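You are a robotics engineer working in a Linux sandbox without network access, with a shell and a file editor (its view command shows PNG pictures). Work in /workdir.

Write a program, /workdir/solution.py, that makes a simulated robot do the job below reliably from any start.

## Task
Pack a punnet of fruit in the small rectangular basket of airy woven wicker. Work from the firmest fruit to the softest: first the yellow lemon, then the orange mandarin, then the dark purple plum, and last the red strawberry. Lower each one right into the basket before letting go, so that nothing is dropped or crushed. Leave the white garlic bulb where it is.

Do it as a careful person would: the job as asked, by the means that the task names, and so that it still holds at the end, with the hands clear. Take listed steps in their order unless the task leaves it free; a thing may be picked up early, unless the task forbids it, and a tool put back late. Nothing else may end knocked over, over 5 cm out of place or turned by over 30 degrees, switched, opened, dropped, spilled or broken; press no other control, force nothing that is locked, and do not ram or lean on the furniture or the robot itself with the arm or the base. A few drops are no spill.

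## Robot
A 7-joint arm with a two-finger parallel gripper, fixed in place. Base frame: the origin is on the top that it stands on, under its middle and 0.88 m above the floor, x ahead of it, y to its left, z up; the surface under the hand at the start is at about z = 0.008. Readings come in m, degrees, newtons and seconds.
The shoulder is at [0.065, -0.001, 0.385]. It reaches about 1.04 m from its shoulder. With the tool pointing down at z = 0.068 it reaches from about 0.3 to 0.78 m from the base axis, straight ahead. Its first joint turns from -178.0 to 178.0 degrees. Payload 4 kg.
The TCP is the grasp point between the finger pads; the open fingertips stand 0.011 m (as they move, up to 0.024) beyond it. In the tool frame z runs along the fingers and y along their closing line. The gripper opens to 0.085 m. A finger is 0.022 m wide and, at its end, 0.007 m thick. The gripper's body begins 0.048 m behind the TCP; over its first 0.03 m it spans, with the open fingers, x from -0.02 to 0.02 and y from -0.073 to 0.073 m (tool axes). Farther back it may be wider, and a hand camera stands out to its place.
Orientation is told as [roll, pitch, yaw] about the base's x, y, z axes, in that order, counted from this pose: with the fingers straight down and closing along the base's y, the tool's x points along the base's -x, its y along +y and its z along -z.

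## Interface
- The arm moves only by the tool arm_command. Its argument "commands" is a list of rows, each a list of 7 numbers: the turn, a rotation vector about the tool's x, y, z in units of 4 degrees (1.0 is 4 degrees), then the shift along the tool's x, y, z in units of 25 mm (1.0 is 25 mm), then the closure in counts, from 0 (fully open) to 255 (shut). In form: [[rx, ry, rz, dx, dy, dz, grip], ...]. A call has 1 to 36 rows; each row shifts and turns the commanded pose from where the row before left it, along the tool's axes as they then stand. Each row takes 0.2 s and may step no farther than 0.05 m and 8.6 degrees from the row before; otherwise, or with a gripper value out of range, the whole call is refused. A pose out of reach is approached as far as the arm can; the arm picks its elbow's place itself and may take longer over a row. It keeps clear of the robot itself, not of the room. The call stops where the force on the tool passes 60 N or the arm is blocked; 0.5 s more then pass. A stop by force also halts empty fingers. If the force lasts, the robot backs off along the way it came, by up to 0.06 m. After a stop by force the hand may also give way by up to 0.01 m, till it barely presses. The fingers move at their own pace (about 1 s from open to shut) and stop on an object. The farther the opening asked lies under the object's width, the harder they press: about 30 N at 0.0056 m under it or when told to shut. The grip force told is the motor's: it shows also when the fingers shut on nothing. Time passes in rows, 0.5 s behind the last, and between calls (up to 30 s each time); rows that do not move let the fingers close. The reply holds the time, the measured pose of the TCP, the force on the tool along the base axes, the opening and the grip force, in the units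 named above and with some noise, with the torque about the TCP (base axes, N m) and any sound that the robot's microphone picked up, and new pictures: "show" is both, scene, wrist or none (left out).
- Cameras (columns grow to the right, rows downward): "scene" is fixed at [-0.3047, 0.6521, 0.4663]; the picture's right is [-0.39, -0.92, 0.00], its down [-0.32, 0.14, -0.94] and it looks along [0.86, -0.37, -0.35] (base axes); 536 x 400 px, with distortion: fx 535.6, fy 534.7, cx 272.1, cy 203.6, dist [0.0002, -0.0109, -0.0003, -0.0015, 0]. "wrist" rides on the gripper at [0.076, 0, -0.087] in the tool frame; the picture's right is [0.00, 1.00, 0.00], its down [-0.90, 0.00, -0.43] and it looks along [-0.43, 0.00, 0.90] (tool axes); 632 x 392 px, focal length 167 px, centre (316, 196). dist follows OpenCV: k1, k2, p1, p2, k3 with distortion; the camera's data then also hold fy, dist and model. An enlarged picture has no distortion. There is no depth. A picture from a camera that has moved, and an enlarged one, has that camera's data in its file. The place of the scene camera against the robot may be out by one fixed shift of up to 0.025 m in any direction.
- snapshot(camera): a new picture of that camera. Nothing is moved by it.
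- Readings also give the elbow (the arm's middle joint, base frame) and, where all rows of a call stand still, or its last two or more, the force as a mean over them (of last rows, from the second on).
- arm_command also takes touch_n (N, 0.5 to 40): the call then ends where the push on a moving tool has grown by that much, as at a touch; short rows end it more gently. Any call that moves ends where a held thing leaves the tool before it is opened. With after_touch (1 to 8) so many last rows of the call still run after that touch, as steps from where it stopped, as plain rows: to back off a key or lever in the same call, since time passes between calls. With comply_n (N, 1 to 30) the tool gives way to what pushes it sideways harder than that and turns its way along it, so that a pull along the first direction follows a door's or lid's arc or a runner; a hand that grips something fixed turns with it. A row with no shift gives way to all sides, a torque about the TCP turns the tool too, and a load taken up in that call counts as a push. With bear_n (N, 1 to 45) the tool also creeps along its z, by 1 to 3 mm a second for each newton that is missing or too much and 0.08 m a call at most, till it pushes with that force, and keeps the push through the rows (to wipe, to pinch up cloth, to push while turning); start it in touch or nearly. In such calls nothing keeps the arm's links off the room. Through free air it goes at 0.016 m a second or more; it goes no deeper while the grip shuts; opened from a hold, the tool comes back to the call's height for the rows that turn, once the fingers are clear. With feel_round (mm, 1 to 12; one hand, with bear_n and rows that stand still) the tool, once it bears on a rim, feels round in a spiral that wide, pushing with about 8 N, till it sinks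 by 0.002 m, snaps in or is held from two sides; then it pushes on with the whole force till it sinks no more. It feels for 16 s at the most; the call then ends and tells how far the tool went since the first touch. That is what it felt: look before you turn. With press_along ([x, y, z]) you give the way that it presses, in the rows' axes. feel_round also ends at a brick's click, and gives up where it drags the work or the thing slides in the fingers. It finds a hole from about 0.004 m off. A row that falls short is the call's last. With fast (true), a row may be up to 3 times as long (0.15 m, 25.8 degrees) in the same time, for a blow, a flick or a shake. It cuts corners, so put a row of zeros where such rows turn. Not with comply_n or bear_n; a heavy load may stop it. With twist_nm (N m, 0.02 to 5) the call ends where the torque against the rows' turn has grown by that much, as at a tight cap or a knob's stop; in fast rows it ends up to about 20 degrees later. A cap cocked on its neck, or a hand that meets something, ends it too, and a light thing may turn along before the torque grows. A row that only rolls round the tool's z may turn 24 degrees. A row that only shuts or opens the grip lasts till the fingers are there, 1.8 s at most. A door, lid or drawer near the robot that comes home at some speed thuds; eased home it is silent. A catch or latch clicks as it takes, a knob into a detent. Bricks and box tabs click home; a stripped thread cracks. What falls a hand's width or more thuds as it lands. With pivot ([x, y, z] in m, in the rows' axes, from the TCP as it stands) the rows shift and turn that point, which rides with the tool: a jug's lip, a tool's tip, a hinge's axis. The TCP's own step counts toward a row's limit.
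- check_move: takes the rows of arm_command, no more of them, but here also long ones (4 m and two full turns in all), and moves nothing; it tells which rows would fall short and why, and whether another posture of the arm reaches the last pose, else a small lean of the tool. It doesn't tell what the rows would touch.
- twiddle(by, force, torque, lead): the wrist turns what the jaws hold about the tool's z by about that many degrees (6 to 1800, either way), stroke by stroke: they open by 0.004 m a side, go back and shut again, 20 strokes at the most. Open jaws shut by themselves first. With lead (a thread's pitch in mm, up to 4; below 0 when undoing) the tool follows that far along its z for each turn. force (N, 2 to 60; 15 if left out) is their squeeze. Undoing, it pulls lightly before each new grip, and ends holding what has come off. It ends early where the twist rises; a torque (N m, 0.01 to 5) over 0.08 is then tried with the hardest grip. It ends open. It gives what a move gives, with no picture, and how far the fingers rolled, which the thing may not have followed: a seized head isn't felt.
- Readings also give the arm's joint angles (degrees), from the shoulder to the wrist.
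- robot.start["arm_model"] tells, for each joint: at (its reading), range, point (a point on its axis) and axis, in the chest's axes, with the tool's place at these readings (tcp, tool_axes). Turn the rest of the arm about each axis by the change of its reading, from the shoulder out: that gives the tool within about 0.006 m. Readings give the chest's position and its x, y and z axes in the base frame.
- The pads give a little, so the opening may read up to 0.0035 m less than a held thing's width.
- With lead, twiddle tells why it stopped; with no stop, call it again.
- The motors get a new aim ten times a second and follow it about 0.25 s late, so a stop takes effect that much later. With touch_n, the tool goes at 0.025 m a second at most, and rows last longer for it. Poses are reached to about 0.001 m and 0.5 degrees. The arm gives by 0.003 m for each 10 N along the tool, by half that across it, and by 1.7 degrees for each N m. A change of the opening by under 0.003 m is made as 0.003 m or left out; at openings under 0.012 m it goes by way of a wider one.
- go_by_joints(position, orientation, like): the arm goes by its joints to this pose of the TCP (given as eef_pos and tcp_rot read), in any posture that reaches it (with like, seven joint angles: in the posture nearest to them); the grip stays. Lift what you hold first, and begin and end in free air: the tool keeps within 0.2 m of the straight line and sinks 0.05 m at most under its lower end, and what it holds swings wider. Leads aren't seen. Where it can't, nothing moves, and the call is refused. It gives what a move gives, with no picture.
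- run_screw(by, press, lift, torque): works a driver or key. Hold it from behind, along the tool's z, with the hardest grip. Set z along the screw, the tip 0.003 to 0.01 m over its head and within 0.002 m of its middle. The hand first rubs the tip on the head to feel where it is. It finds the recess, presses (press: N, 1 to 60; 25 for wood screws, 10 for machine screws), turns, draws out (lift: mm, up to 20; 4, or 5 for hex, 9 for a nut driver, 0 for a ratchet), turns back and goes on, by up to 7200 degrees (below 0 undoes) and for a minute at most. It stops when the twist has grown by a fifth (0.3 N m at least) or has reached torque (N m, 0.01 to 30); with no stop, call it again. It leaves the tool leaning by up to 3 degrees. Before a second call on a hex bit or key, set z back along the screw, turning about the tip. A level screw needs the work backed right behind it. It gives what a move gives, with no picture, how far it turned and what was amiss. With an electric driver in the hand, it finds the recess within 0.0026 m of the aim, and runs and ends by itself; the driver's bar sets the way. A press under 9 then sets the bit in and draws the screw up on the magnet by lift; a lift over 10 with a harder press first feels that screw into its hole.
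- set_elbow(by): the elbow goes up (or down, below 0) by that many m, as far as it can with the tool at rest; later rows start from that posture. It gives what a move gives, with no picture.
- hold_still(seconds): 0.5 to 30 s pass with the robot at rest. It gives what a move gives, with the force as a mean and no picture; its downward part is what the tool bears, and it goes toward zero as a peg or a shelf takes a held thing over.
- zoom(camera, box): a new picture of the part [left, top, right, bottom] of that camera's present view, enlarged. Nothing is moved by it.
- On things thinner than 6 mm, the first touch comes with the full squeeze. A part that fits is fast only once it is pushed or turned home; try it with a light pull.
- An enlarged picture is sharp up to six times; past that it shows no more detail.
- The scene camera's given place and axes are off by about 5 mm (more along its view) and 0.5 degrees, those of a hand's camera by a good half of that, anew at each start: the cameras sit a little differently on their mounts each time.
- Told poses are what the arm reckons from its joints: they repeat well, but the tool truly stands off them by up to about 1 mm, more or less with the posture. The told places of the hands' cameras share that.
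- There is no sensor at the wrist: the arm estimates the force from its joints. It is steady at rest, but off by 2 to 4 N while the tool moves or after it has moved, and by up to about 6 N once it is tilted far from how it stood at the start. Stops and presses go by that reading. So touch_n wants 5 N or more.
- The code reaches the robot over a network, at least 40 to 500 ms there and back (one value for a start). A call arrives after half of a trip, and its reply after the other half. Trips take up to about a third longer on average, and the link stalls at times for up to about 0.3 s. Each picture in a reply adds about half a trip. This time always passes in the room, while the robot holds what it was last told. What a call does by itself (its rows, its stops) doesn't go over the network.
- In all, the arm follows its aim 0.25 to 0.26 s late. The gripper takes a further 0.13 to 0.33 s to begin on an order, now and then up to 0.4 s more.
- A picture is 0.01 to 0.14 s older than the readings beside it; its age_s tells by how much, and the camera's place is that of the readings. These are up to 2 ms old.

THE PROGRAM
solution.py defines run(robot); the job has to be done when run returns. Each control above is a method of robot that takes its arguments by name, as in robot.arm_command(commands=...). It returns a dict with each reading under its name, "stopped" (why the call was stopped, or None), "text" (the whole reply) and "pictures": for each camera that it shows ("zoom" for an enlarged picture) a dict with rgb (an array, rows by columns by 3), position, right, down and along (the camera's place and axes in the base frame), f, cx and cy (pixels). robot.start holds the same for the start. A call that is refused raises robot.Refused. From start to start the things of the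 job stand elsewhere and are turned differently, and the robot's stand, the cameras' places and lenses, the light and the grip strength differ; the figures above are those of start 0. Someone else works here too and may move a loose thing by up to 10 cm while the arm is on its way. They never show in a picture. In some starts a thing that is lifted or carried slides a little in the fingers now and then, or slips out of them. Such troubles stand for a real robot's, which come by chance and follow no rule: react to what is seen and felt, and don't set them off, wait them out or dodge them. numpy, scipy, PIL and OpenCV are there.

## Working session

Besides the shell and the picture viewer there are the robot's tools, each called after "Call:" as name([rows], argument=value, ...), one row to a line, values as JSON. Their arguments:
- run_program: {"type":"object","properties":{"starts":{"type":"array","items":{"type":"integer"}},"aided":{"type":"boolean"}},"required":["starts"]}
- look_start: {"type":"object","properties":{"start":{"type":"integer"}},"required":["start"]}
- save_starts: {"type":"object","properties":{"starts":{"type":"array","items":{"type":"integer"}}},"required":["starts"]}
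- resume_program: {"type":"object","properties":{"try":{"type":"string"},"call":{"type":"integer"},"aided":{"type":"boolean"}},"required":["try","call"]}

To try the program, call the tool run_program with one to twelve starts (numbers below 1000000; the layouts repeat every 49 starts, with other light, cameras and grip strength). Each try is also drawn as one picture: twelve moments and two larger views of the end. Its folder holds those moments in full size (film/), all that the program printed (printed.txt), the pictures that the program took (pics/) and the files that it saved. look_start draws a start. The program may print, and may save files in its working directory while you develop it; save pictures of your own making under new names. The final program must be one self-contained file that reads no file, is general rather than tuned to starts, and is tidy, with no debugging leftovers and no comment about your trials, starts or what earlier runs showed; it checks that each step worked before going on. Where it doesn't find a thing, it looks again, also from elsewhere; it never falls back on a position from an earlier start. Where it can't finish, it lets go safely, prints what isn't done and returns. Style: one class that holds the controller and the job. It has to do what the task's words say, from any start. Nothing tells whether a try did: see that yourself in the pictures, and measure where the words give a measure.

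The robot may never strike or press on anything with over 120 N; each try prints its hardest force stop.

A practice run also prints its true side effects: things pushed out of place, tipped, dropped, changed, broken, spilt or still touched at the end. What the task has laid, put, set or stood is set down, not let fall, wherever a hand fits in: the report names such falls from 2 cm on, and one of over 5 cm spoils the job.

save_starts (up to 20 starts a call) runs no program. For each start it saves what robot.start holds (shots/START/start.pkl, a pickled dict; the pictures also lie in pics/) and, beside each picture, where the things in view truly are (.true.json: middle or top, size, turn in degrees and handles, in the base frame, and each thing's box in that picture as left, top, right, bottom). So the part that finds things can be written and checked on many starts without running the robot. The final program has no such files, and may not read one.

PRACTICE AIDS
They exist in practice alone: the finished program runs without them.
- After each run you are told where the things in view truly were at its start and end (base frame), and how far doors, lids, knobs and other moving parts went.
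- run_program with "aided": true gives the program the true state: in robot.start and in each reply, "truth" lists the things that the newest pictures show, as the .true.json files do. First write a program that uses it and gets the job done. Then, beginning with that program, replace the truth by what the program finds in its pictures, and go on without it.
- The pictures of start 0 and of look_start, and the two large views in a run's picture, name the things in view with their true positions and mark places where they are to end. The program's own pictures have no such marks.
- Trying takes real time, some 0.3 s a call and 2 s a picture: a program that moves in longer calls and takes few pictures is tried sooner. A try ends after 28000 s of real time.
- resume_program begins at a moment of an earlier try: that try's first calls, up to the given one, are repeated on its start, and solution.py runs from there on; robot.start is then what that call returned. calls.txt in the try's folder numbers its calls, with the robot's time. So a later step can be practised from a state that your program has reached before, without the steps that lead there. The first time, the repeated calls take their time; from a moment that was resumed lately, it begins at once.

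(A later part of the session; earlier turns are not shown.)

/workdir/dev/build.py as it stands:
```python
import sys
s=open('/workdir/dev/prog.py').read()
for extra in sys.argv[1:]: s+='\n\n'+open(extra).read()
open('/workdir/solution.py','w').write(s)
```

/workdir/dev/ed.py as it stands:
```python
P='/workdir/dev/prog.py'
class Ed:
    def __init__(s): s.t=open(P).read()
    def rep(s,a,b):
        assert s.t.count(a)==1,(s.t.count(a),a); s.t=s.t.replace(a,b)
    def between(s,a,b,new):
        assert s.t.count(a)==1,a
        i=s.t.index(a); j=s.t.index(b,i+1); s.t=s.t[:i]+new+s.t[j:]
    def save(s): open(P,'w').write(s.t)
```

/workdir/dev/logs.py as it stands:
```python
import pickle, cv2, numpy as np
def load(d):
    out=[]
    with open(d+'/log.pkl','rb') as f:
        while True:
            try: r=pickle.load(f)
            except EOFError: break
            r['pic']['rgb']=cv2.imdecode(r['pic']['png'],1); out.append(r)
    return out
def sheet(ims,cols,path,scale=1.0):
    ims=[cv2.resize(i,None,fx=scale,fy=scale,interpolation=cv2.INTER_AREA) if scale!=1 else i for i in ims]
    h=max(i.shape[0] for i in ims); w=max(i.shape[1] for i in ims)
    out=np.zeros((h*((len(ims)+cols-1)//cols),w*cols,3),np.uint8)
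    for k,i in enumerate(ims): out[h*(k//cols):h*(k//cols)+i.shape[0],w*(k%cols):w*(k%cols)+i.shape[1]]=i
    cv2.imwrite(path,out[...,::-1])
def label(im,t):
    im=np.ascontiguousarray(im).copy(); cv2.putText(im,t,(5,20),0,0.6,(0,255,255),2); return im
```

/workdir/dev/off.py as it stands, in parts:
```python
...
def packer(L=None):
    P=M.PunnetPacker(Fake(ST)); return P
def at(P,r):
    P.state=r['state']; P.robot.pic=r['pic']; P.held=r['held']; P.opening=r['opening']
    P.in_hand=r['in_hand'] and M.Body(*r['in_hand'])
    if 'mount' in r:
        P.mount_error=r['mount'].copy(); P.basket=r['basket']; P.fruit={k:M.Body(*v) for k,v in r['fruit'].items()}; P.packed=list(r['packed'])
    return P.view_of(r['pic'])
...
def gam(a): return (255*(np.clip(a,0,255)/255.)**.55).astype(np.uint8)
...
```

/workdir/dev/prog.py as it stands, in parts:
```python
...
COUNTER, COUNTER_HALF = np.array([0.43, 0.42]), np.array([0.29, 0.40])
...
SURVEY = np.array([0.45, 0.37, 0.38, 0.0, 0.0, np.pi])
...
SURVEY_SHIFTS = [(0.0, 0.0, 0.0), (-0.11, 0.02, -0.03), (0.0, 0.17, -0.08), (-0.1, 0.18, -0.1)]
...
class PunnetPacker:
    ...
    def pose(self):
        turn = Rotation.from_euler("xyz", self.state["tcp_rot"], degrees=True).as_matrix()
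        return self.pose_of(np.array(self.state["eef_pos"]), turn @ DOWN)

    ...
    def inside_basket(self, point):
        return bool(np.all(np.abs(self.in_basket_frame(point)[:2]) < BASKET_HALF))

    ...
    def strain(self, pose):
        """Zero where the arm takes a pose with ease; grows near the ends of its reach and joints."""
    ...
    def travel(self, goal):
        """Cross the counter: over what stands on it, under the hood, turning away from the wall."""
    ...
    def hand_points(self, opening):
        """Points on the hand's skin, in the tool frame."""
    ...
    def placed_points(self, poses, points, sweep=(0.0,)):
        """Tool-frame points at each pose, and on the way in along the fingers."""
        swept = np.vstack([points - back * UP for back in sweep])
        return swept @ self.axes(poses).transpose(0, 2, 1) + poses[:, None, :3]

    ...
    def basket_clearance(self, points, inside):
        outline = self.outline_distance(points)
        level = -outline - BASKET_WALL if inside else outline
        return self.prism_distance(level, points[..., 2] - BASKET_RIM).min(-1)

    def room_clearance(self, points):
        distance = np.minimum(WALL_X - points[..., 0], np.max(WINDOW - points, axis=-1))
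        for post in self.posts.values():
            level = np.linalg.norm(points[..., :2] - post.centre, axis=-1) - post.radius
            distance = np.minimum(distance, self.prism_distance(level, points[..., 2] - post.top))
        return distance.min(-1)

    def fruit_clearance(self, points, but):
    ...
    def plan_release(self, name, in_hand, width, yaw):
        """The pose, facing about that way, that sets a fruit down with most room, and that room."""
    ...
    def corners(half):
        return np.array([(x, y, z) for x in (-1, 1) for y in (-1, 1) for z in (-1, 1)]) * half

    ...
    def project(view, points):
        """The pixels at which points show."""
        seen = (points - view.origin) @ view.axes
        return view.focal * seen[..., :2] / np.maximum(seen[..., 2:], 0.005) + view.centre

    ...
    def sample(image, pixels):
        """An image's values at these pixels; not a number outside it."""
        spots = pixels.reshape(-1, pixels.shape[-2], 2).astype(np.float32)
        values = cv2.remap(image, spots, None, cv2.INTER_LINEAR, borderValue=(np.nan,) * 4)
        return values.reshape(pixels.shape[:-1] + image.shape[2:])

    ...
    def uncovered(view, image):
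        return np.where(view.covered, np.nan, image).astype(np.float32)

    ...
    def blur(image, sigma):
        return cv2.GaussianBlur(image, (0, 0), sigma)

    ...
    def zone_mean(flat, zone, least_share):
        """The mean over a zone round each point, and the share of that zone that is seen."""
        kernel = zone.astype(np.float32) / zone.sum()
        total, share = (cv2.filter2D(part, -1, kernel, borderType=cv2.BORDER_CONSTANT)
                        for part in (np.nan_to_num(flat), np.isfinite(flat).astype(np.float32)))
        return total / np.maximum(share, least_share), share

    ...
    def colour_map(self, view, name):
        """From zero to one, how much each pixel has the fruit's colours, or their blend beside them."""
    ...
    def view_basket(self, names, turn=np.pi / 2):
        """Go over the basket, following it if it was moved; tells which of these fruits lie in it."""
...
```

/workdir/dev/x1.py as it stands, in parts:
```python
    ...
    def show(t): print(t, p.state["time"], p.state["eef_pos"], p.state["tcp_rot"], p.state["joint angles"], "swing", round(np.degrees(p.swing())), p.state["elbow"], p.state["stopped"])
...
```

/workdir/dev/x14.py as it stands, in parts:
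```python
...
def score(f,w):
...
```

```bash
cd /workdir; cat > dev/e14.py <<'EOF'
import sys; sys.path.insert(0,'/workdir/dev')
from ed import Ed
e=Ed()
for a,b in [
('Zero where the arm takes a pose with ease; grows near the ends of its reach and joints.','Zero where the arm takes a pose with ease; grows near its limits of reach and turn.'),
('Leave the hood behind, then go to the survey pose with the elbow swung out to the left.','Leave the hood behind, then go to the survey pose with the elbow swung out left.'),
("The hand round a fruit, for each choice of lean, yaw and shift along the tool's x and y.","The hand round a fruit, for each choice of lean, yaw and shift across the fingers."),
("The pose to take a fruit from, best at that pitch, its clearance and the jaws' opening.","The pose to take a fruit from, best at that pitch, its clearance and the opening."),
("From zero to one, how much each pixel has the fruit's colours, or their blend beside them.","From zero to one, how much each pixel has the fruit's colours, or a blend of them."),
("Where a patch of the fruit's colour and size lies within the area, and how well it fits.","Where a patch of the fruit's colour and size lies in an area, and how well it fits."),
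("The fruit's place and turn from its outlines, given a guess and its doubt along each axis.","The fruit's place and turn from its outlines, given a guess and its doubt by axis."),
("The fruit lying at that level in an area, if that share of its outline shows; else None.","The fruit at that level in an area, if that share of its outline shows; else None."),
("A picture of the basket from here, and its place: the old one unless another fits better.","A picture of the basket, and its place: the old one unless another fits better."),
("Look over the counter, from place after place till the basket and these fruits are seen.","Look over the counter from place after place, till the basket and these fruits show."),
("Find a fruit from over it, following it if it was moved; returns the pose to take it from.","Find a fruit from over it, following it if it was moved; returns the grasp's pose."),
("Bring the fingers down round a fruit, looking anew on the way unless the basket hides it.","Bring the fingers down round a fruit, looking anew unless the basket hides it."),
("Go over the basket, following it if it was moved; tells which of these fruits lie in it.","Go over the basket, following it if it was moved; tells which fruits lie in it."),
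('''        for yaw in self.basket[2] + turn + np.array([-np.pi, 0.0]):
''','''        shifts = np.arange(0.075, -0.06, -0.015)
        for yaw in self.basket[2] + turn + np.array([-np.pi, 0.0]):
'''),
('''            for shift, aside, lean in product(np.arange(0.075, -0.06, -0.015), (0, -0.03, 0.03), (0, 0.2)):
                poses.append([*(self.basket[:2] + shift * ahead + aside * left), 0.155, *-lean * left, yaw])
''','''            for shift, aside, lean in product(shifts, (0, -0.03, 0.03), (0, 0.2)):
                place = self.basket[:2] + shift * ahead + aside * left
                poses.append([*place, 0.155, *-lean * left, yaw])
'''),
('''                self.basket_clearance(fruit, True) + 0.002, self.fruit_clearance(fruit, name) + 0.002,
                self.room_clearance(fingers) - 0.005,
''','''                self.basket_clearance(fruit, True) + 0.002,
                self.fruit_clearance(fruit, name) + 0.002, self.room_clearance(fingers) - 0.005,
'''),
('''            choices = np.clip(mean + spread * self.random.standard_normal((90, len(mean))), -span, span)
''','''            choices = np.clip(self.random.normal(mean, spread, (90, len(mean))), -span, span)
'''),
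('''        sides = [(-0.011, y, tip - up) for up in np.linspace(0.006, 0.023, 10) for y in (-half, half)]
''','''        sides = [(-0.011, y, z) for z in tip - np.linspace(0.006, 0.023, 10) for y in (-half, half)]
'''),
('''        hue, saturation, value = cv2.split(cv2.cvtColor(self.blur(view.rgb, 1.0), cv2.COLOR_RGB2HSV))
''','''        smooth = self.blur(view.rgb, 1.0)
        hue, saturation, value = cv2.split(cv2.cvtColor(smooth, cv2.COLOR_RGB2HSV))
'''),
('''        colour = self.sample(self.uncovered(view, self.colour_map(view, name)), self.project(view, grid))
''','''        colours = self.uncovered(view, self.colour_map(view, name))
        colour = self.sample(colours, self.project(view, grid))
'''),
('''        (xx, xy), (_, yy) = (np.gradient(slope) for slope in np.gradient(self.blur(flat, 0.003 / step)))
''','''        (xx, xy), (_, yy) = map(np.gradient, np.gradient(self.blur(flat, 0.003 / step)))
'''),
('''            self.slot_signs = (1 if along @ [1.0, -0.5, 0.0] < 0 else -1, 1 if across[0] > 0 else -1)
''','''            self.slot_signs = (1 if along[0] < along[1] / 2 else -1, 1 if across[0] > 0 else -1)
'''),
('''                score[np.linalg.norm(grid[..., :2] - post.centre, axis=-1) < post.radius + radius] = 0
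''','''                apart = np.linalg.norm(grid[..., :2] - post.centre, axis=-1)
                score[apart < post.radius + radius] = 0
'''),
('''        (disc, disc_seen), (ring, ring_seen) = (
            self.zone_mean(flat, zone, 0.1) for zone in (distance < 0.9, abs(distance - 1.35) < 0.25))
''','''        disc, disc_seen = self.zone_mean(flat, distance < 0.9, 0.1)
        ring, ring_seen = self.zone_mean(flat, np.abs(distance - 1.35) < 0.25, 0.1)
'''),
('''        for shift in SURVEY_SHIFTS:
            self.travel(SURVEY + [*shift, 0.0, 0.0, 0.0])
            counter = self.corners([*COUNTER_HALF + [0.0, 0.08], 0.0]) + [*COUNTER - [0.0, 0.08], 0.03]
''','''        margin = np.array([0.0, 0.08])
        counter = self.corners([*(COUNTER_HALF + margin), 0.0]) + [*(COUNTER - margin), 0.03]
        for shift in SURVEY_SHIFTS:
            self.travel(SURVEY + [*shift, 0.0, 0.0, 0.0])
'''),
('''        best = np.argmax(np.min([self.basket_clearance(ends, self.inside_basket(body.centre)),
                                 self.room_clearance(ends), self.fruit_clearance(ends, name)], axis=0))
''','''        spaces = [self.basket_clearance(ends, self.inside_basket(body.centre)),
                  self.room_clearance(ends), self.fruit_clearance(ends, name)]
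        best = np.argmax(np.min(spaces, axis=0))
'''),
('''        room = self.room_clearance(self.placed_points(poses, self.hand_points(0.0))) - self.strain(poses)
''','''        hand = self.placed_points(poses, self.hand_points(0.0))
        room = self.room_clearance(hand) - self.strain(poses)
'''),
('''        return any(name in self.view_basket(self.packed + [name], turn) for turn in (np.pi / 2, 0.0))
''','''        return any(name in self.view_basket(self.packed + [name], turn) for turn in (np.pi / 2, 0))
'''),
('''        release, _ = self.plan_release(self.held, self.in_hand, self.state["grip_width"], self.pose[5])
''','''        width = self.state["grip_width"]
        release, _ = self.plan_release(self.held, self.in_hand, width, self.pose[5])
'''),
]: e.rep(a,b)
e.save()
EOF
python3 dev/e14.py; awk 'length>100 {print NR": "length": "$0}' dev/prog.py; python3 dev/build.py dev/probe.py; python3 -c "import ast;ast.parse(open('solution.py').read())"; cp dev/prog.py dev/prog_v6.py; python3 -c "print([(n,n%49) for n in (196,199,203,206,208,211,213,215)])"
```

```text
[(196, 0), (199, 3), (203, 7), (206, 10), (208, 12), (211, 15), (213, 17), (215, 19)]
```

Call:
run_program(starts=[196,199,203,206,208,211,213,215])

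```text
start 196: the program ran to its end; ended at 183 s after 119 calls; force stops 0; side effects: none; picture: runs/032_start196/film.png
truly, at the start (base frame, m): lemon middle [0.405, 0.503, 0.036], turned 131.0 degrees; condiment basket middle [0.565, 0.173, 0.035], turned -157.0 degrees; mandarin middle [0.435, 0.642, 0.031], turned 16.0 degrees; plum middle [0.287, 0.554, 0.035], turned 84.0 degrees; strawberry middle [0.318, 0.356, 0.021], turned 24.0 degrees; garlic middle [0.3, 0.23, 0.023], turned -90.0 degrees
truly, at the end (base frame, m): lemon middle [0.623, 0.197, 0.032], turned 121.0 degrees; condiment basket middle [0.565, 0.173, 0.035], turned -157.0 degrees; mandarin middle [0.496, 0.159, 0.027], turned -114.0 degrees; plum middle [0.567, 0.151, 0.031], turned -39.0 degrees; strawberry middle [0.554, 0.195, 0.017], turned 16.0 degrees; red mug middle [0.619, 0.395, 0.058], turned -60.0 degrees; small glass middle [0.62, 0.5, 0.036], turned -90.0 degrees; garlic middle [0.3, 0.23, 0.023], turned -90.0 degrees
truly, parts that move: toaster lever slides from 0 (shut) to 76 (open) mm: -0 at the start, -0 to -0 on the way, -0 at the end; tap spout turns from -10 (shut) to 70 (open) degrees: 0 at the start, 0 to 0 on the way, 0 at the end
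All four fruits were set down in the basket.

start 199: the program ran to its end; ended at 178 s after 121 calls; force stops 0; side effects: none; picture: runs/032_start199/film.png
truly, at the start (base frame, m): lemon middle [0.408, 0.467, 0.036], turned -58.0 degrees; condiment basket middle [0.528, 0.171, 0.035], turned -28.0 degrees; mandarin middle [0.578, 0.671, 0.031], turned 12.0 degrees; plum middle [0.291, 0.474, 0.035], turned -45.0 degrees; strawberry middle [0.32, 0.405, 0.021], turned -41.0 degrees; garlic middle [0.3, 0.23, 0.023], turned -90.0 degrees; red mug middle [0.619, 0.395, 0.058], turned -60.0 degrees; toaster lever middle [0.359, -0.187, 0.157], slid to -0.0 (shut 0.0, open 0.076); toaster middle [0.379, -0.163, 0.125], turned -40.0 degrees
truly, at the end (base frame, m): lemon middle [0.598, 0.135, 0.032], turned -115.0 degrees; condiment basket middle [0.528, 0.171, 0.035], turned -27.0 degrees; mandarin middle [0.461, 0.185, 0.027], turned 5.0 degrees; plum middle [0.534, 0.193, 0.031], turned -135.0 degrees; strawberry middle [0.523, 0.148, 0.017], turned -61.0 degrees; red mug middle [0.619, 0.395, 0.058], turned -60.0 degrees; small glass middle [0.62, 0.5, 0.036], turned -90.0 degrees; garlic middle [0.3, 0.23, 0.023], turned -90.0 degrees
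truly, parts that move: toaster lever slides from 0 (shut) to 76 (open) mm: -0 at the start, -0 to -0 on the way, -0 at the end; tap lever turns from 0 (shut) to 28 (open) degrees: -0 at the start, -0 to -0 on the way, -0 at the end; tap spout turns from -10 (shut) to 70 (open) degrees: 0 at the start, 0 to 0 on the way, 0 at the end
All four fruits were set down in the basket.

start 203: the program ran to its end; ended at 189 s after 120 calls; force stops 0; side effects: none; picture: runs/032_start203/film.png
truly, at the start (base frame, m): lemon middle [0.249, 0.421, 0.036], turned 26.0 degrees; condiment basket middle [0.596, 0.178, 0.035], turned 159.0 degrees; mandarin middle [0.486, 0.668, 0.031], turned 77.0 degrees; plum middle [0.379, 0.345, 0.035], turned 72.0 degrees; strawberry middle [0.499, 0.493, 0.021], turned 78.0 degrees; garlic middle [0.3, 0.23, 0.023], turned -90.0 degrees; toaster middle [0.379, -0.163, 0.125], turned -40.0 degrees; toaster board middle [0.365, -0.18, 0.015], turned -130.0 degrees
truly, at the end (base frame, m): lemon middle [0.663, 0.15, 0.033], turned -109.0 degrees; condiment basket middle [0.596, 0.178, 0.035], turned 159.0 degrees; mandarin middle [0.53, 0.192, 0.027], turned -95.0 degrees; plum middle [0.601, 0.197, 0.031], turned 75.0 degrees; strawberry middle [0.591, 0.153, 0.017], turned 49.0 degrees; red mug middle [0.619, 0.395, 0.058], turned -60.0 degrees; garlic middle [0.3, 0.23, 0.023], turned -90.0 degrees; small glass middle [0.62, 0.5, 0.036], turned -90.0 degrees
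All four fruits were set down in the basket.

start 206: the program ran to its end; ended at 203 s after 122 calls; force stops 0; side effects: none; picture: runs/032_start206/film.png
truly, at the start (base frame, m): lemon middle [0.375, 0.325, 0.036], turned 29.0 degrees; condiment basket middle [0.593, 0.175, 0.035], turned -27.0 degrees; mandarin middle [0.289, 0.547, 0.031], turned -167.0 degrees; plum middle [0.274, 0.411, 0.035], turned 145.0 degrees; strawberry middle [0.39, 0.486, 0.021], turned -28.0 degrees; garlic middle [0.3, 0.23, 0.023], turned -90.0 degrees; red mug middle [0.619, 0.395, 0.058], turned -60.0 degrees
truly, at the end (base frame, m): lemon middle [0.658, 0.14, 0.033], turned -116.0 degrees; condiment basket middle [0.593, 0.175, 0.035], turned -27.0 degrees; mandarin middle [0.531, 0.19, 0.027], turned 153.0 degrees; plum middle [0.6, 0.194, 0.031], turned 81.0 degrees; strawberry middle [0.589, 0.148, 0.017], turned -69.0 degrees; red mug middle [0.619, 0.395, 0.058], turned -60.0 degrees; garlic middle [0.3, 0.23, 0.023], turned -90.0 degrees; small glass middle [0.62, 0.5, 0.036], turned -90.0 degrees
All four fruits were set down in the basket.

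start 208: the program ran to its end; ended at 198 s after 135 calls; force stops 0; side effects: none; picture: runs/032_start208/film.png
truly, at the start (base frame, m): lemon middle [0.338, 0.538, 0.036], turned -163.0 degrees; condiment basket middle [0.662, 0.12, 0.035], turned -90.0 degrees; mandarin middle [0.477, 0.626, 0.031], turned 72.0 degrees; plum middle [0.387, 0.429, 0.035], turned -106.0 degrees; strawberry middle [0.258, 0.413, 0.021], turned -46.0 degrees; garlic middle [0.3, 0.23, 0.023], turned -90.0 degrees
truly, at the end (base frame, m): lemon middle [0.665, 0.052, 0.032], turned 3.0 degrees; condiment basket middle [0.662, 0.12, 0.035], turned -90.0 degrees; mandarin middle [0.648, 0.185, 0.027], turned 0.0 degrees; plum middle [0.686, 0.122, 0.031], turned 155.0 degrees; strawberry middle [0.642, 0.113, 0.017], turned -107.0 degrees; red mug middle [0.619, 0.395, 0.058], turned -60.0 degrees; garlic middle [0.3, 0.23, 0.023], turned -90.0 degrees; small glass middle [0.62, 0.5, 0.036], turned -90.0 degrees
strawberry: the strawberry is not where it was
All four fruits were set down in the basket.

start 211: the program ran to its end; ended at 255 s after 138 calls; force stops 0; side effects: none; picture: runs/032_start211/film.png
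truly, at the start (base frame, m): lemon middle [0.459, 0.482, 0.036], turned -56.0 degrees; condiment basket middle [0.662, 0.12, 0.035], turned -90.0 degrees; mandarin middle [0.377, 0.678, 0.031], turned 93.0 degrees; plum middle [0.251, 0.451, 0.035], turned 126.0 degrees; strawberry middle [0.382, 0.533, 0.021], turned -106.0 degrees; toaster middle [0.379, -0.163, 0.125], turned -40.0 degrees; garlic middle [0.3, 0.23, 0.023], turned -90.0 degrees; toaster board middle [0.365, -0.18, 0.015], turned -130.0 degrees; large serving tray middle [0.534, -0.334, 0.175], turned -135.0 degrees
truly, at the end (base frame, m): lemon middle [0.663, 0.048, 0.033], turned -177.0 degrees; condiment basket middle [0.662, 0.12, 0.035], turned -90.0 degrees; mandarin middle [0.647, 0.186, 0.027], turned 22.0 degrees; plum middle [0.684, 0.124, 0.031], turned -149.0 degrees; strawberry middle [0.639, 0.118, 0.017], turned 146.0 degrees; red mug middle [0.619, 0.395, 0.058], turned -60.0 degrees; garlic middle [0.3, 0.23, 0.023], turned -90.0 degrees; small glass middle [0.62, 0.5, 0.036], turned -90.0 degrees
truly, parts that move: tap lever turns from 0 (shut) to 28 (open) degrees: -0 at the start, -0 to -0 on the way, -0 at the end
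strawberry: the strawberry is not where it was
All four fruits were set down in the basket.

start 213: the program ran to its end; ended at 160 s after 118 calls; force stops 0; side effects: none; picture: runs/032_start213/film.png
truly, at the start (base frame, m): lemon middle [0.424, 0.382, 0.036], turned 146.0 degrees; condiment basket middle [0.479, 0.202, 0.035], turned 4.0 degrees; mandarin middle [0.315, 0.587, 0.031], turned -152.0 degrees; plum middle [0.311, 0.367, 0.035], turned 62.0 degrees; strawberry middle [0.554, 0.581, 0.021], turned -46.0 degrees; red mug middle [0.619, 0.395, 0.058], turned -60.0 degrees; garlic middle [0.3, 0.23, 0.023], turned -90.0 degrees; small glass middle [0.62, 0.5, 0.036], turned -90.0 degrees
truly, at the end (base frame, m): lemon middle [0.542, 0.206, 0.032], turned 100.0 degrees; condiment basket middle [0.479, 0.202, 0.035], turned 4.0 degrees; mandarin middle [0.41, 0.21, 0.027], turned 154.0 degrees; plum middle [0.474, 0.184, 0.031], turned 130.0 degrees; strawberry middle [0.477, 0.229, 0.017], turned 173.0 degrees; red mug middle [0.619, 0.395, 0.058], turned -60.0 degrees; garlic middle [0.3, 0.23, 0.023], turned -90.0 degrees; small glass middle [0.62, 0.5, 0.036], turned -90.0 degrees
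truly, parts that move: toaster lever slides from 0 (shut) to 76 (open) mm: -0 at the start, -0 to -0 on the way, -0 at the end
All four fruits were set down in the basket.

start 215: the program ran to its end; ended at 194 s after 126 calls; force stops 0; side effects: none; picture: runs/032_start215/film.png
truly, at the start (base frame, m): lemon middle [0.457, 0.346, 0.036], turned 58.0 degrees; condiment basket middle [0.662, 0.12, 0.035], turned -90.0 degrees; mandarin middle [0.518, 0.526, 0.031], turned 23.0 degrees; plum middle [0.32, 0.52, 0.035], turned -169.0 degrees; strawberry middle [0.391, 0.57, 0.021], turned 82.0 degrees; garlic middle [0.3, 0.23, 0.023], turned -90.0 degrees
truly, at the end (base frame, m): lemon middle [0.664, 0.05, 0.033], turned -178.0 degrees; condiment basket middle [0.662, 0.12, 0.035], turned -90.0 degrees; mandarin middle [0.652, 0.188, 0.027], turned -46.0 degrees; plum middle [0.682, 0.127, 0.031], turned 25.0 degrees; strawberry middle [0.638, 0.119, 0.017], turned 12.0 degrees; red mug middle [0.619, 0.395, 0.058], turned -60.0 degrees; garlic middle [0.3, 0.23, 0.023], turned -90.0 degrees; small glass middle [0.62, 0.5, 0.036], turned -90.0 degrees
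slid mandarin 4.6 None
All four fruits were set down in the basket.
```

```bash
cd /workdir; grep -n "hold mandarin\|squeeze mandarin" runs/032_start215/trace.txt; awk '/squeeze mandarin/{p=1} /look plum/{p=0} p' runs/032_start215/trace.txt | cut -c1-210 | head -32; for d in runs/032_*; do echo $d $(grep "## squeeze" $d/trace.txt | awk '{printf "%s %sN  ", substr($3,1,4), $6}') room: $(grep "## room" $d/trace.txt | awk '{print $4}' | sort -n | head -1); done
cd dev; cat > y23.py <<'EOF'
from off import *
L=load('/workdir/runs/032_start215'); P=packer(); tiles=[]
for r in L:
    if r['held']=='mandarin' and r['tag']=='see_hold':
        v=at(P,r); tiles.append(cv2.resize(gam(v.rgb),(400,int(400*v.rgb.shape[0]/v.rgb.shape[1]))))
h=min(t.shape[0] for t in tiles)
cv2.imwrite('/workdir/pics/slide.png',np.hstack([t[:h] for t in tiles])[...,::-1])
EOF
python3 y23.py
```

```text
63:   ## squeeze mandarin 62.0 0.0588 9.9
72:   ## hold mandarin 0.0 None 9.6
77:   ## hold mandarin 4.6 None 10.0
   ## squeeze mandarin 62.0 0.0588 9.9
49 zoom {'camera': 'wrist', 'box': [181, 144, 415, 349]}
50 77.8 arm_ (7, 90.0) {} [0.5186, 0.5276, 0.1321] [-0.3, 0.3, 69.8] j7 -143.2 F [0.0, -0.6, -2.3] w 0.0588 9.8 []
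51 79.2 set_  {'by': -0.028873001313270807} [0.5187, 0.5272, 0.1307] [-0.3, 0.4, 69.8] j7 -140.7 F [0.7, -1.0, -1.4] w 0.0588 10.0 []
52 83.6 arm_ (18, 90.0) {} [0.6498, 0.1212, 0.1528] [0.3, -11.3, 0.0] j7 -143.7 F [-1.3, -1.7, -2.2] w 0.0588 9.4 []
53 84.4 arm_ (1, 90.0) {} [0.6487, 0.1209, 0.1559] [0.3, -11.3, 0.0] j7 -143.7 F [-1.1, -1.5, -1.8] w 0.0588 9.6 []
54 zoom {'camera': 'wrist', 'box': [126, 94, 500, 237]}
   ## basket None {'lemon': None}
55 zoom {'camera': 'wrist', 'box': [192, 152, 436, 328]}
   ## hold mandarin 0.0 None 9.6
   ## room mandarin 7.9 tilt 14
56 87.1 arm_ (3, 90.0) {} [0.6503, 0.1593, 0.1308] [13.7, 0.5, -0.2] j7 -148.6 F [0.2, -0.9, -1.0] w 0.0588 10.0 []
57 zoom {'camera': 'wrist', 'box': [0, 119, 418, 312]}
58 zoom {'camera': 'wrist', 'box': [215, 157, 433, 358]}
   ## hold mandarin 4.6 None 10.0
   ## room mandarin 7.2 tilt 14
59 89.2 arm_ (1, 90.0) {} [0.6545, 0.1593, 0.1299] [14.4, 0.0, 0.8] j7 -147.3 F [-0.1, -1.6, -0.8] w 0.0588 10.1 []
60 93.5 arm_ (18, 90.0) {'touch_n': 6.0} [0.6532, 0.181, 0.0464] [13.9, -0.1, 0.8] j7 -147.1 F [0.0, 0.1, -1.6] w 0.0588 10.0 []
61 95.9 arm_ (7, 90.0) {'touch_n': 6.0} [0.6548, 0.1824, 0.0383] [13.9, -0.1, 0.8] j7 -147.4 F [0.2, -0.8, -0.3] w 0.0588 9.6 ["stopped in row 7: the force on the tool changed by as much as was asked; the comma
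62 97.0 hold  {'seconds': 0.5} [0.6539, 0.1821, 0.0385] [13.8, -0.2, 0.8] j7 -147.2 F [0.7, -1.3, -0.6] w 0.0588 10.0 ['mean force: [0.8, -1.15, -0.54]']
63 98.3 arm_ (1, 59) {} [0.6538, 0.1825, 0.0385] [13.9, -0.2, 0.8] j7 -147.2 F [0.6, -0.5, -0.6] w 0.0656 0.3 ['mean force: [0.65, -0.84, -0.64]']
64 99.7 arm_ (4, 59.0) {} [0.6541, 0.1748, 0.0679] [13.8, -0.2, 0.7] j7 -147.2 F [0.3, -1.3, -0.1] w 0.0656 0.0 []
65 101.0 arm_ (3, 59.0) {} [0.654, 0.1644, 0.1129] [13.9, -0.2, 0.7] j7 -147.4 F [0.3, -1.4, -1.9] w 0.0656 0.0 []
66 102.2 arm_ (3, 59.0) {} [0.6489, 0.1208, 0.1548] [0.2, -11.6, 0.9] j7 -142.6 F [-1.3, -0.8, 0.3] w 0.0656 0.1 []
67 zoom {'camera': 'wrist', 'box': [124, 91, 503, 237]}
   ## basket None {'lemon': None, 'mandarin': None}
   ## room plum 6.1 tilt 19
68 109.2 arm_ (23, 69.0) {} [0.3482, 0.5001, 0.1332] [0.5, -19.2, 140.8] j7 -48.4 F [1.2, -1.5, -0.3] w 0.0616 0.2 []
69 snapshot {'camera': 'wrist'}
70 zoom {'camera': 'wrist', 'box': [251, 117, 374, 244]}
runs/032_start196 lemo 14.4N mand 12.0N plum 9.0N stra 8.9N room: 5.0
runs/032_start199 lemo 13.5N mand 12.1N plum 16.1N stra 12.2N room: 6.3
runs/032_start203 lemo 11.9N mand 10.4N plum 8.1N stra 11.2N room: 6.4
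runs/032_start206 lemo 15.0N mand 14.6N plum 9.6N stra 11.6N room: 6.3
runs/032_start208 lemo 11.6N mand 12.2N plum 12.1N stra 7.5N room: 4.7
runs/032_start211 lemo 11.2N mand 13.1N plum 12.3N stra 8.1N room: 5.9
runs/032_start213 lemo 11.6N mand 9.9N plum 7.8N stra 9.4N room: 5.1
runs/032_start215 lemo 11.2N mand 9.9N plum 9.5N stra 11.1N room: 6.1
```

View /workdir/pics/slide.png

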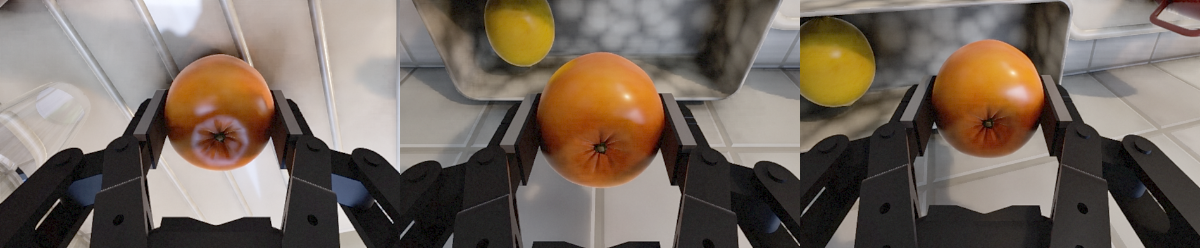

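```bash
cd /workdir; python3 dev/build.py; cmp solution.py dev/prog.py && echo same; grep -n "open(\|pickle\|truth\|import " solution.py; grep -n "print(" solution.py; md5sum solution.py
```

```text
same
6:from collections import namedtuple
7:from functools import partial
8:from itertools import product
10:import cv2
11:import numpy as np
12:from scipy.optimize import least_squares
13:from scipy.spatial.transform import Rotation
1241:                    print(f"{name}: it was last seen in the basket, but is hidden now")
1246:                print(f"{name}: {setback}")
1264:            print(f"Stopped: {trouble}")
1268:            print(f"The hand is not clear: {trouble}")
1271:                print(f"Not done: the {name} is not packed.")
1273:                print(f"Not done: the {name} fell into the basket and could not be set down anew.")
1275:            print("All four fruits were set down in the basket.")
5f3b6af42723bc61ab8ac793f8525bfe  solution.py
```

Call:
run_program(starts=[21,22,23,24,25,26,27,28,29,30,31,32])

```text
start 21: the program ran to its end; ended at 185 s after 130 calls; force stops 0; side effects: none; picture: runs/033_start21/film.png
truly, at the start (base frame, m): lemon middle [0.494, 0.337, 0.036], turned 41.0 degrees; condiment basket middle [0.579, 0.19, 0.035], turned 4.0 degrees; mandarin middle [0.332, 0.64, 0.031], turned -70.0 degrees; plum middle [0.418, 0.577, 0.035], turned -85.0 degrees; strawberry middle [0.246, 0.378, 0.021], turned 57.0 degrees; garlic middle [0.3, 0.23, 0.023], turned -90.0 degrees
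truly, at the end (base frame, m): lemon middle [0.644, 0.201, 0.032], turned 101.0 degrees; condiment basket middle [0.579, 0.19, 0.035], turned 4.0 degrees; mandarin middle [0.512, 0.197, 0.027], turned -130.0 degrees; plum middle [0.576, 0.171, 0.031], turned 130.0 degrees; strawberry middle [0.579, 0.214, 0.017], turned 120.0 degrees; red mug middle [0.619, 0.395, 0.058], turned -60.0 degrees; garlic middle [0.3, 0.23, 0.023], turned -90.0 degrees; small glass middle [0.62, 0.5, 0.036], turned -90.0 degrees
strawberry: the strawberry is not where it was
All four fruits were set down in the basket.

start 22: the program ran to its end; ended at 209 s after 122 calls; force stops 0; side effects: none; picture: runs/033_start22/film.png
truly, at the start (base frame, m): lemon middle [0.485, 0.322, 0.036], turned 158.0 degrees; condiment basket middle [0.662, 0.12, 0.035], turned -90.0 degrees; mandarin middle [0.396, 0.515, 0.031], turned 136.0 degrees; plum middle [0.359, 0.346, 0.035], turned -35.0 degrees; strawberry middle [0.425, 0.428, 0.021], turned 98.0 degrees; garlic middle [0.3, 0.23, 0.023], turned -90.0 degrees
truly, at the end (base frame, m): lemon middle [0.668, 0.039, 0.032], turned 4.0 degrees; condiment basket middle [0.662, 0.12, 0.035], turned -90.0 degrees; mandarin middle [0.649, 0.186, 0.027], turned 84.0 degrees; plum middle [0.685, 0.129, 0.031], turned 152.0 degrees; strawberry middle [0.64, 0.114, 0.017], turned 58.0 degrees; red mug middle [0.619, 0.395, 0.058], turned -60.0 degrees; small glass middle [0.62, 0.5, 0.036], turned -90.0 degrees; garlic middle [0.3, 0.23, 0.023], turned -90.0 degrees
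truly, parts that move: toaster lever slides from 0 (shut) to 76 (open) mm: -0 at the start, -0 to -0 on the way, -0 at the end
All four fruits were set down in the basket.

start 23: the program ran to its end; ended at 168 s after 117 calls; force stops 0; side effects: none; picture: runs/033_start23/film.png
truly, at the start (base frame, m): lemon middle [0.278, 0.484, 0.036], turned -167.0 degrees; condiment basket middle [0.598, 0.141, 0.035], turned -10.0 degrees; mandarin middle [0.513, 0.516, 0.031], turned -34.0 degrees; plum middle [0.271, 0.61, 0.035], turned -92.0 degrees; strawberry middle [0.316, 0.372, 0.021], turned 78.0 degrees; garlic middle [0.3, 0.23, 0.023], turned -90.0 degrees
truly, at the end (base frame, m): lemon middle [0.674, 0.136, 0.032], turned 54.0 degrees; condiment basket middle [0.598, 0.141, 0.035], turned -10.0 degrees; mandarin middle [0.53, 0.138, 0.027], turned -58.0 degrees; plum middle [0.597, 0.161, 0.031], turned -116.0 degrees; strawberry middle [0.601, 0.114, 0.017], turned 69.0 degrees; red mug middle [0.619, 0.395, 0.058], turned -60.0 degrees; garlic middle [0.3, 0.23, 0.023], turned -90.0 degrees; small glass middle [0.62, 0.5, 0.036], turned -90.0 degrees
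truly, parts that move: toaster lever slides from 0 (shut) to 76 (open) mm: -0 at the start, -0 to -0 on the way, -0 at the end
All four fruits were set down in the basket.

start 24: the program ran to its end; ended at 213 s after 122 calls; force stops 0; side effects: none; picture: runs/033_start24/film.png
truly, at the start (base frame, m): lemon middle [0.32, 0.324, 0.036], turned -50.0 degrees; condiment basket middle [0.662, 0.12, 0.035], turned -90.0 degrees; mandarin middle [0.423, 0.467, 0.031], turned 54.0 degrees; plum middle [0.497, 0.345, 0.035], turned -131.0 degrees; strawberry middle [0.247, 0.488, 0.021], turned 98.0 degrees; garlic middle [0.3, 0.23, 0.023], turned -90.0 degrees; red mug middle [0.619, 0.395, 0.058], turned -60.0 degrees; small glass middle [0.62, 0.5, 0.036], turned -90.0 degrees; toaster middle [0.379, -0.163, 0.125], turned -40.0 degrees; toaster lever middle [0.359, -0.187, 0.157], slid to -0.0 (shut 0.0, open 0.076)
truly, at the end (base frame, m): lemon middle [0.664, 0.047, 0.032], turned -179.0 degrees; condiment basket middle [0.662, 0.12, 0.035], turned -90.0 degrees; mandarin middle [0.65, 0.187, 0.027], turned 2.0 degrees; plum middle [0.686, 0.125, 0.031], turned 166.0 degrees; strawberry middle [0.639, 0.117, 0.017], turned 47.0 degrees; red mug middle [0.619, 0.395, 0.058], turned -60.0 degrees; small glass middle [0.62, 0.5, 0.036], turned -90.0 degrees; garlic middle [0.3, 0.23, 0.023], turned -90.0 degrees
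truly, parts that move: toaster lever slides from 0 (shut) to 76 (open) mm: -0 at the start, -0 to -0 on the way, -0 at the end
All four fruits were set down in the basket.

start 25: the program ran to its end; ended at 213 s after 125 calls; force stops 0; side effects: none; picture: runs/033_start25/film.png
truly, at the start (base frame, m): lemon middle [0.355, 0.46, 0.036], turned -131.0 degrees; condiment basket middle [0.662, 0.12, 0.035], turned -90.0 degrees; mandarin middle [0.517, 0.529, 0.031], turned 84.0 degrees; plum middle [0.31, 0.645, 0.035], turned -165.0 degrees; strawberry middle [0.242, 0.498, 0.021], turned 66.0 degrees; garlic middle [0.3, 0.23, 0.023], turned -90.0 degrees; red mug middle [0.619, 0.395, 0.058], turned -60.0 degrees
truly, at the end (base frame, m): lemon middle [0.67, 0.05, 0.032], turned 1.0 degrees; condiment basket middle [0.662, 0.12, 0.035], turned -90.0 degrees; mandarin middle [0.652, 0.188, 0.027], turned 13.0 degrees; plum middle [0.686, 0.126, 0.031], turned 136.0 degrees; strawberry middle [0.64, 0.115, 0.017], turned 5.0 degrees; red mug middle [0.619, 0.395, 0.058], turned -60.0 degrees; garlic middle [0.3, 0.23, 0.023], turned -90.0 degrees; small glass middle [0.62, 0.5, 0.036], turned -90.0 degrees
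All four fruits were set down in the basket.

start 26: the program ran to its end; ended at 37 s after 16 calls; force stops 0; side effects: none; picture: runs/033_start26/film.png
truly, at the start (base frame, m): lemon middle [0.578, -0.018, 0.036], turned 56.0 degrees; condiment basket middle [0.553, -0.383, 0.035], turned -135.0 degrees; mandarin middle [0.541, 0.168, 0.031], turned -169.0 degrees; plum middle [0.4, 0.056, 0.035], turned -90.0 degrees; strawberry middle [0.646, 0.083, 0.021], turned 89.0 degrees; garlic middle [0.375, -0.049, 0.023], turned -135.0 degrees; red mug middle [0.717, -0.158, 0.058], turned -105.0 degrees
truly, at the end (base frame, m): lemon middle [0.578, -0.018, 0.036], turned 56.0 degrees; condiment basket middle [0.553, -0.383, 0.035], turned -135.0 degrees; mandarin middle [0.541, 0.168, 0.031], turned -169.0 degrees; plum middle [0.4, 0.056, 0.035], turned -90.0 degrees; strawberry middle [0.646, 0.083, 0.021], turned 89.0 degrees
Stopped: the basket is nowhere to be seen
Not done: the lemon is not packed.
Not done: the mandarin is not packed.
Not done: the plum is not packed.
Not done: the strawberry is not packed.

start 27: the program ran to its end; ended at 174 s after 118 calls; force stops 0; side effects: none; picture: runs/033_start27/film.png
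truly, at the start (base frame, m): lemon middle [0.445, 0.493, 0.036], turned 9.0 degrees; condiment basket middle [0.535, 0.184, 0.035], turned -13.0 degrees; mandarin middle [0.491, 0.674, 0.031], turned 127.0 degrees; plum middle [0.37, 0.389, 0.035], turned -143.0 degrees; strawberry middle [0.393, 0.577, 0.021], turned -67.0 degrees; garlic middle [0.3, 0.23, 0.023], turned -90.0 degrees; red mug middle [0.619, 0.395, 0.058], turned -60.0 degrees
truly, at the end (base frame, m): lemon middle [0.603, 0.164, 0.033], turned -101.0 degrees; condiment basket middle [0.535, 0.184, 0.035], turned -13.0 degrees; mandarin middle [0.47, 0.187, 0.027], turned -27.0 degrees; plum middle [0.535, 0.204, 0.031], turned 99.0 degrees; strawberry middle [0.536, 0.157, 0.017], turned -117.0 degrees; red mug middle [0.619, 0.395, 0.058], turned -60.0 degrees; garlic middle [0.3, 0.23, 0.023], turned -90.0 degrees; small glass middle [0.62, 0.5, 0.036], turned -90.0 degrees
All four fruits were set down in the basket.

start 28: the program ran to its end; ended at 201 s after 136 calls; force stops 0; side effects: none; picture: runs/033_start28/film.png
truly, at the start (base frame, m): lemon middle [0.27, 0.507, 0.036], turned 87.0 degrees; condiment basket middle [0.662, 0.12, 0.035], turned -90.0 degrees; mandarin middle [0.526, 0.622, 0.031], turned 61.0 degrees; plum middle [0.453, 0.48, 0.035], turned -77.0 degrees; strawberry middle [0.398, 0.562, 0.021], turned -173.0 degrees; toaster lever middle [0.359, -0.187, 0.157], slid to -0.0 (shut 0.0, open 0.076); toaster middle [0.379, -0.163, 0.125], turned -40.0 degrees; garlic middle [0.3, 0.23, 0.023], turned -90.0 degrees; toaster board middle [0.365, -0.18, 0.015], turned -130.0 degrees
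truly, at the end (base frame, m): lemon middle [0.663, 0.049, 0.033], turned -176.0 degrees; condiment basket middle [0.662, 0.12, 0.035], turned -90.0 degrees; mandarin middle [0.645, 0.186, 0.027], turned -1.0 degrees; plum middle [0.686, 0.125, 0.031], turned 163.0 degrees; strawberry middle [0.641, 0.117, 0.017], turned 79.0 degrees; red mug middle [0.619, 0.395, 0.058], turned -60.0 degrees; garlic middle [0.3, 0.23, 0.023], turned -90.0 degrees; small glass middle [0.62, 0.5, 0.036], turned -90.0 degrees
truly, parts that move: toaster lever slides from 0 (shut) to 76 (open) mm: -0 at the start, -0 to -0 on the way, -0 at the end; tap spout turns from -10 (shut) to 70 (open) degrees: 0 at the start, 0 to 0 on the way, 0 at the end
strawberry: the strawberry is not where it was
All four fruits were set down in the basket.

start 29: the program ran to its end; ended at 209 s after 123 calls; force stops 0; side effects: none; picture: runs/033_start29/film.png
truly, at the start (base frame, m): lemon middle [0.422, 0.342, 0.036], turned -50.0 degrees; condiment basket middle [0.505, 0.193, 0.035], turned -14.0 degrees; mandarin middle [0.248, 0.573, 0.031], turned 144.0 degrees; plum middle [0.26, 0.447, 0.035], turned 25.0 degrees; strawberry middle [0.286, 0.659, 0.021], turned -106.0 degrees; garlic middle [0.3, 0.23, 0.023], turned -90.0 degrees; red mug middle [0.619, 0.395, 0.058], turned -60.0 degrees; small glass middle [0.62, 0.5, 0.036], turned -90.0 degrees
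truly, at the end (base frame, m): lemon middle [0.571, 0.174, 0.033], turned -102.0 degrees; condiment basket middle [0.505, 0.193, 0.035], turned -14.0 degrees; mandarin middle [0.434, 0.195, 0.027], turned 93.0 degrees; plum middle [0.504, 0.214, 0.031], turned -107.0 degrees; strawberry middle [0.5, 0.169, 0.017], turned -175.0 degrees; red mug middle [0.619, 0.395, 0.058], turned -60.0 degrees; garlic middle [0.3, 0.23, 0.023], turned -90.0 degrees; small glass middle [0.62, 0.5, 0.036], turned -90.0 degrees
All four fruits were set down in the basket.

start 30: the program ran to its end; ended at 195 s after 123 calls; force stops 0; side effects: none; picture: runs/033_start30/film.png
truly, at the start (base frame, m): lemon middle [0.494, 0.65, 0.036], turned -72.0 degrees; condiment basket middle [0.662, 0.12, 0.035], turned -90.0 degrees; mandarin middle [0.368, 0.587, 0.031], turned 35.0 degrees; plum middle [0.284, 0.342, 0.035], turned -137.0 degrees; strawberry middle [0.342, 0.519, 0.021], turned 0.0 degrees; garlic middle [0.3, 0.23, 0.023], turned -90.0 degrees
truly, at the end (base frame, m): lemon middle [0.672, 0.051, 0.032], turned 7.0 degrees; condiment basket middle [0.663, 0.12, 0.035], turned -90.0 degrees; mandarin middle [0.652, 0.184, 0.027], turned -33.0 degrees; plum middle [0.685, 0.126, 0.031], turned 22.0 degrees; strawberry middle [0.64, 0.115, 0.017], turned -61.0 degrees; red mug middle [0.619, 0.395, 0.058], turned -60.0 degrees; garlic middle [0.3, 0.23, 0.023], turned -90.0 degrees; small glass middle [0.62, 0.5, 0.036], turned -90.0 degrees
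truly, parts that move: tap lever turns from 0 (shut) to 28 (open) degrees: -0 at the start, -0 to -0 on the way, -0 at the end; tap spout turns from -10 (shut) to 70 (open) degrees: 0 at the start, 0 to 0 on the way, 0 at the end; corner drawer slides from 0 (shut) to 288 (open) mm: 0 at the start, 0 to 0 on the way, 0 at the end
All four fruits were set down in the basket.

start 31: the program ran to its end; ended at 166 s after 119 calls; force stops 0; side effects: none; picture: runs/033_start31/film.png
truly, at the start (base frame, m): lemon middle [0.36, 0.321, 0.036], turned 160.0 degrees; condiment basket middle [0.594, 0.154, 0.035], turned 167.0 degrees; mandarin middle [0.575, 0.619, 0.031], turned 128.0 degrees; plum middle [0.254, 0.645, 0.035], turned -121.0 degrees; strawberry middle [0.465, 0.512, 0.021], turned 126.0 degrees; garlic middle [0.3, 0.23, 0.023], turned -90.0 degrees
truly, at the end (base frame, m): lemon middle [0.664, 0.144, 0.032], turned 81.0 degrees; condiment basket middle [0.594, 0.154, 0.035], turned 167.0 degrees; mandarin middle [0.528, 0.15, 0.027], turned 142.0 degrees; plum middle [0.596, 0.177, 0.031], turned -127.0 degrees; strawberry middle [0.596, 0.132, 0.017], turned 84.0 degrees; red mug middle [0.619, 0.395, 0.058], turned -60.0 degrees; garlic middle [0.3, 0.23, 0.023], turned -90.0 degrees; small glass middle [0.62, 0.5, 0.036], turned -90.0 degrees
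truly, parts that move: toaster lever slides from 0 (shut) to 76 (open) mm: -0 at the start, -0 to -0 on the way, -0 at the end; tap lever turns from 0 (shut) to 28 (open) degrees: -0 at the start, -0 to -0 on the way, -0 at the end; tap spout turns from -10 (shut) to 70 (open) degrees: 0 at the start, 0 to 0 on the way, 0 at the end
All four fruits were set down in the basket.

start 32: the program ran to its end; ended at 230 s after 121 calls; force stops 0; side effects: none; picture: runs/033_start32/film.png
truly, at the start (base frame, m): lemon middle [0.48, 0.5, 0.036], turned -179.0 degrees; condiment basket middle [0.662, 0.12, 0.035], turned -90.0 degrees; mandarin middle [0.368, 0.642, 0.031], turned 37.0 degrees; plum middle [0.308, 0.343, 0.035], turned -158.0 degrees; strawberry middle [0.32, 0.513, 0.021], turned -86.0 degrees; garlic middle [0.3, 0.23, 0.023], turned -90.0 degrees; red mug middle [0.619, 0.395, 0.058], turned -60.0 degrees; small glass middle [0.62, 0.5, 0.036], turned -90.0 degrees
truly, at the end (base frame, m): lemon middle [0.667, 0.051, 0.032], turned 7.0 degrees; condiment basket middle [0.662, 0.12, 0.035], turned -90.0 degrees; mandarin middle [0.65, 0.184, 0.027], turned -41.0 degrees; plum middle [0.684, 0.125, 0.031], turned 20.0 degrees; strawberry middle [0.638, 0.113, 0.017], turned -146.0 degrees; red mug middle [0.619, 0.395, 0.058], turned -60.0 degrees; small glass middle [0.62, 0.5, 0.036], turned -90.0 degrees; garlic middle [0.3, 0.23, 0.023], turned -90.0 degrees
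All four fruits were set down in the basket.
```

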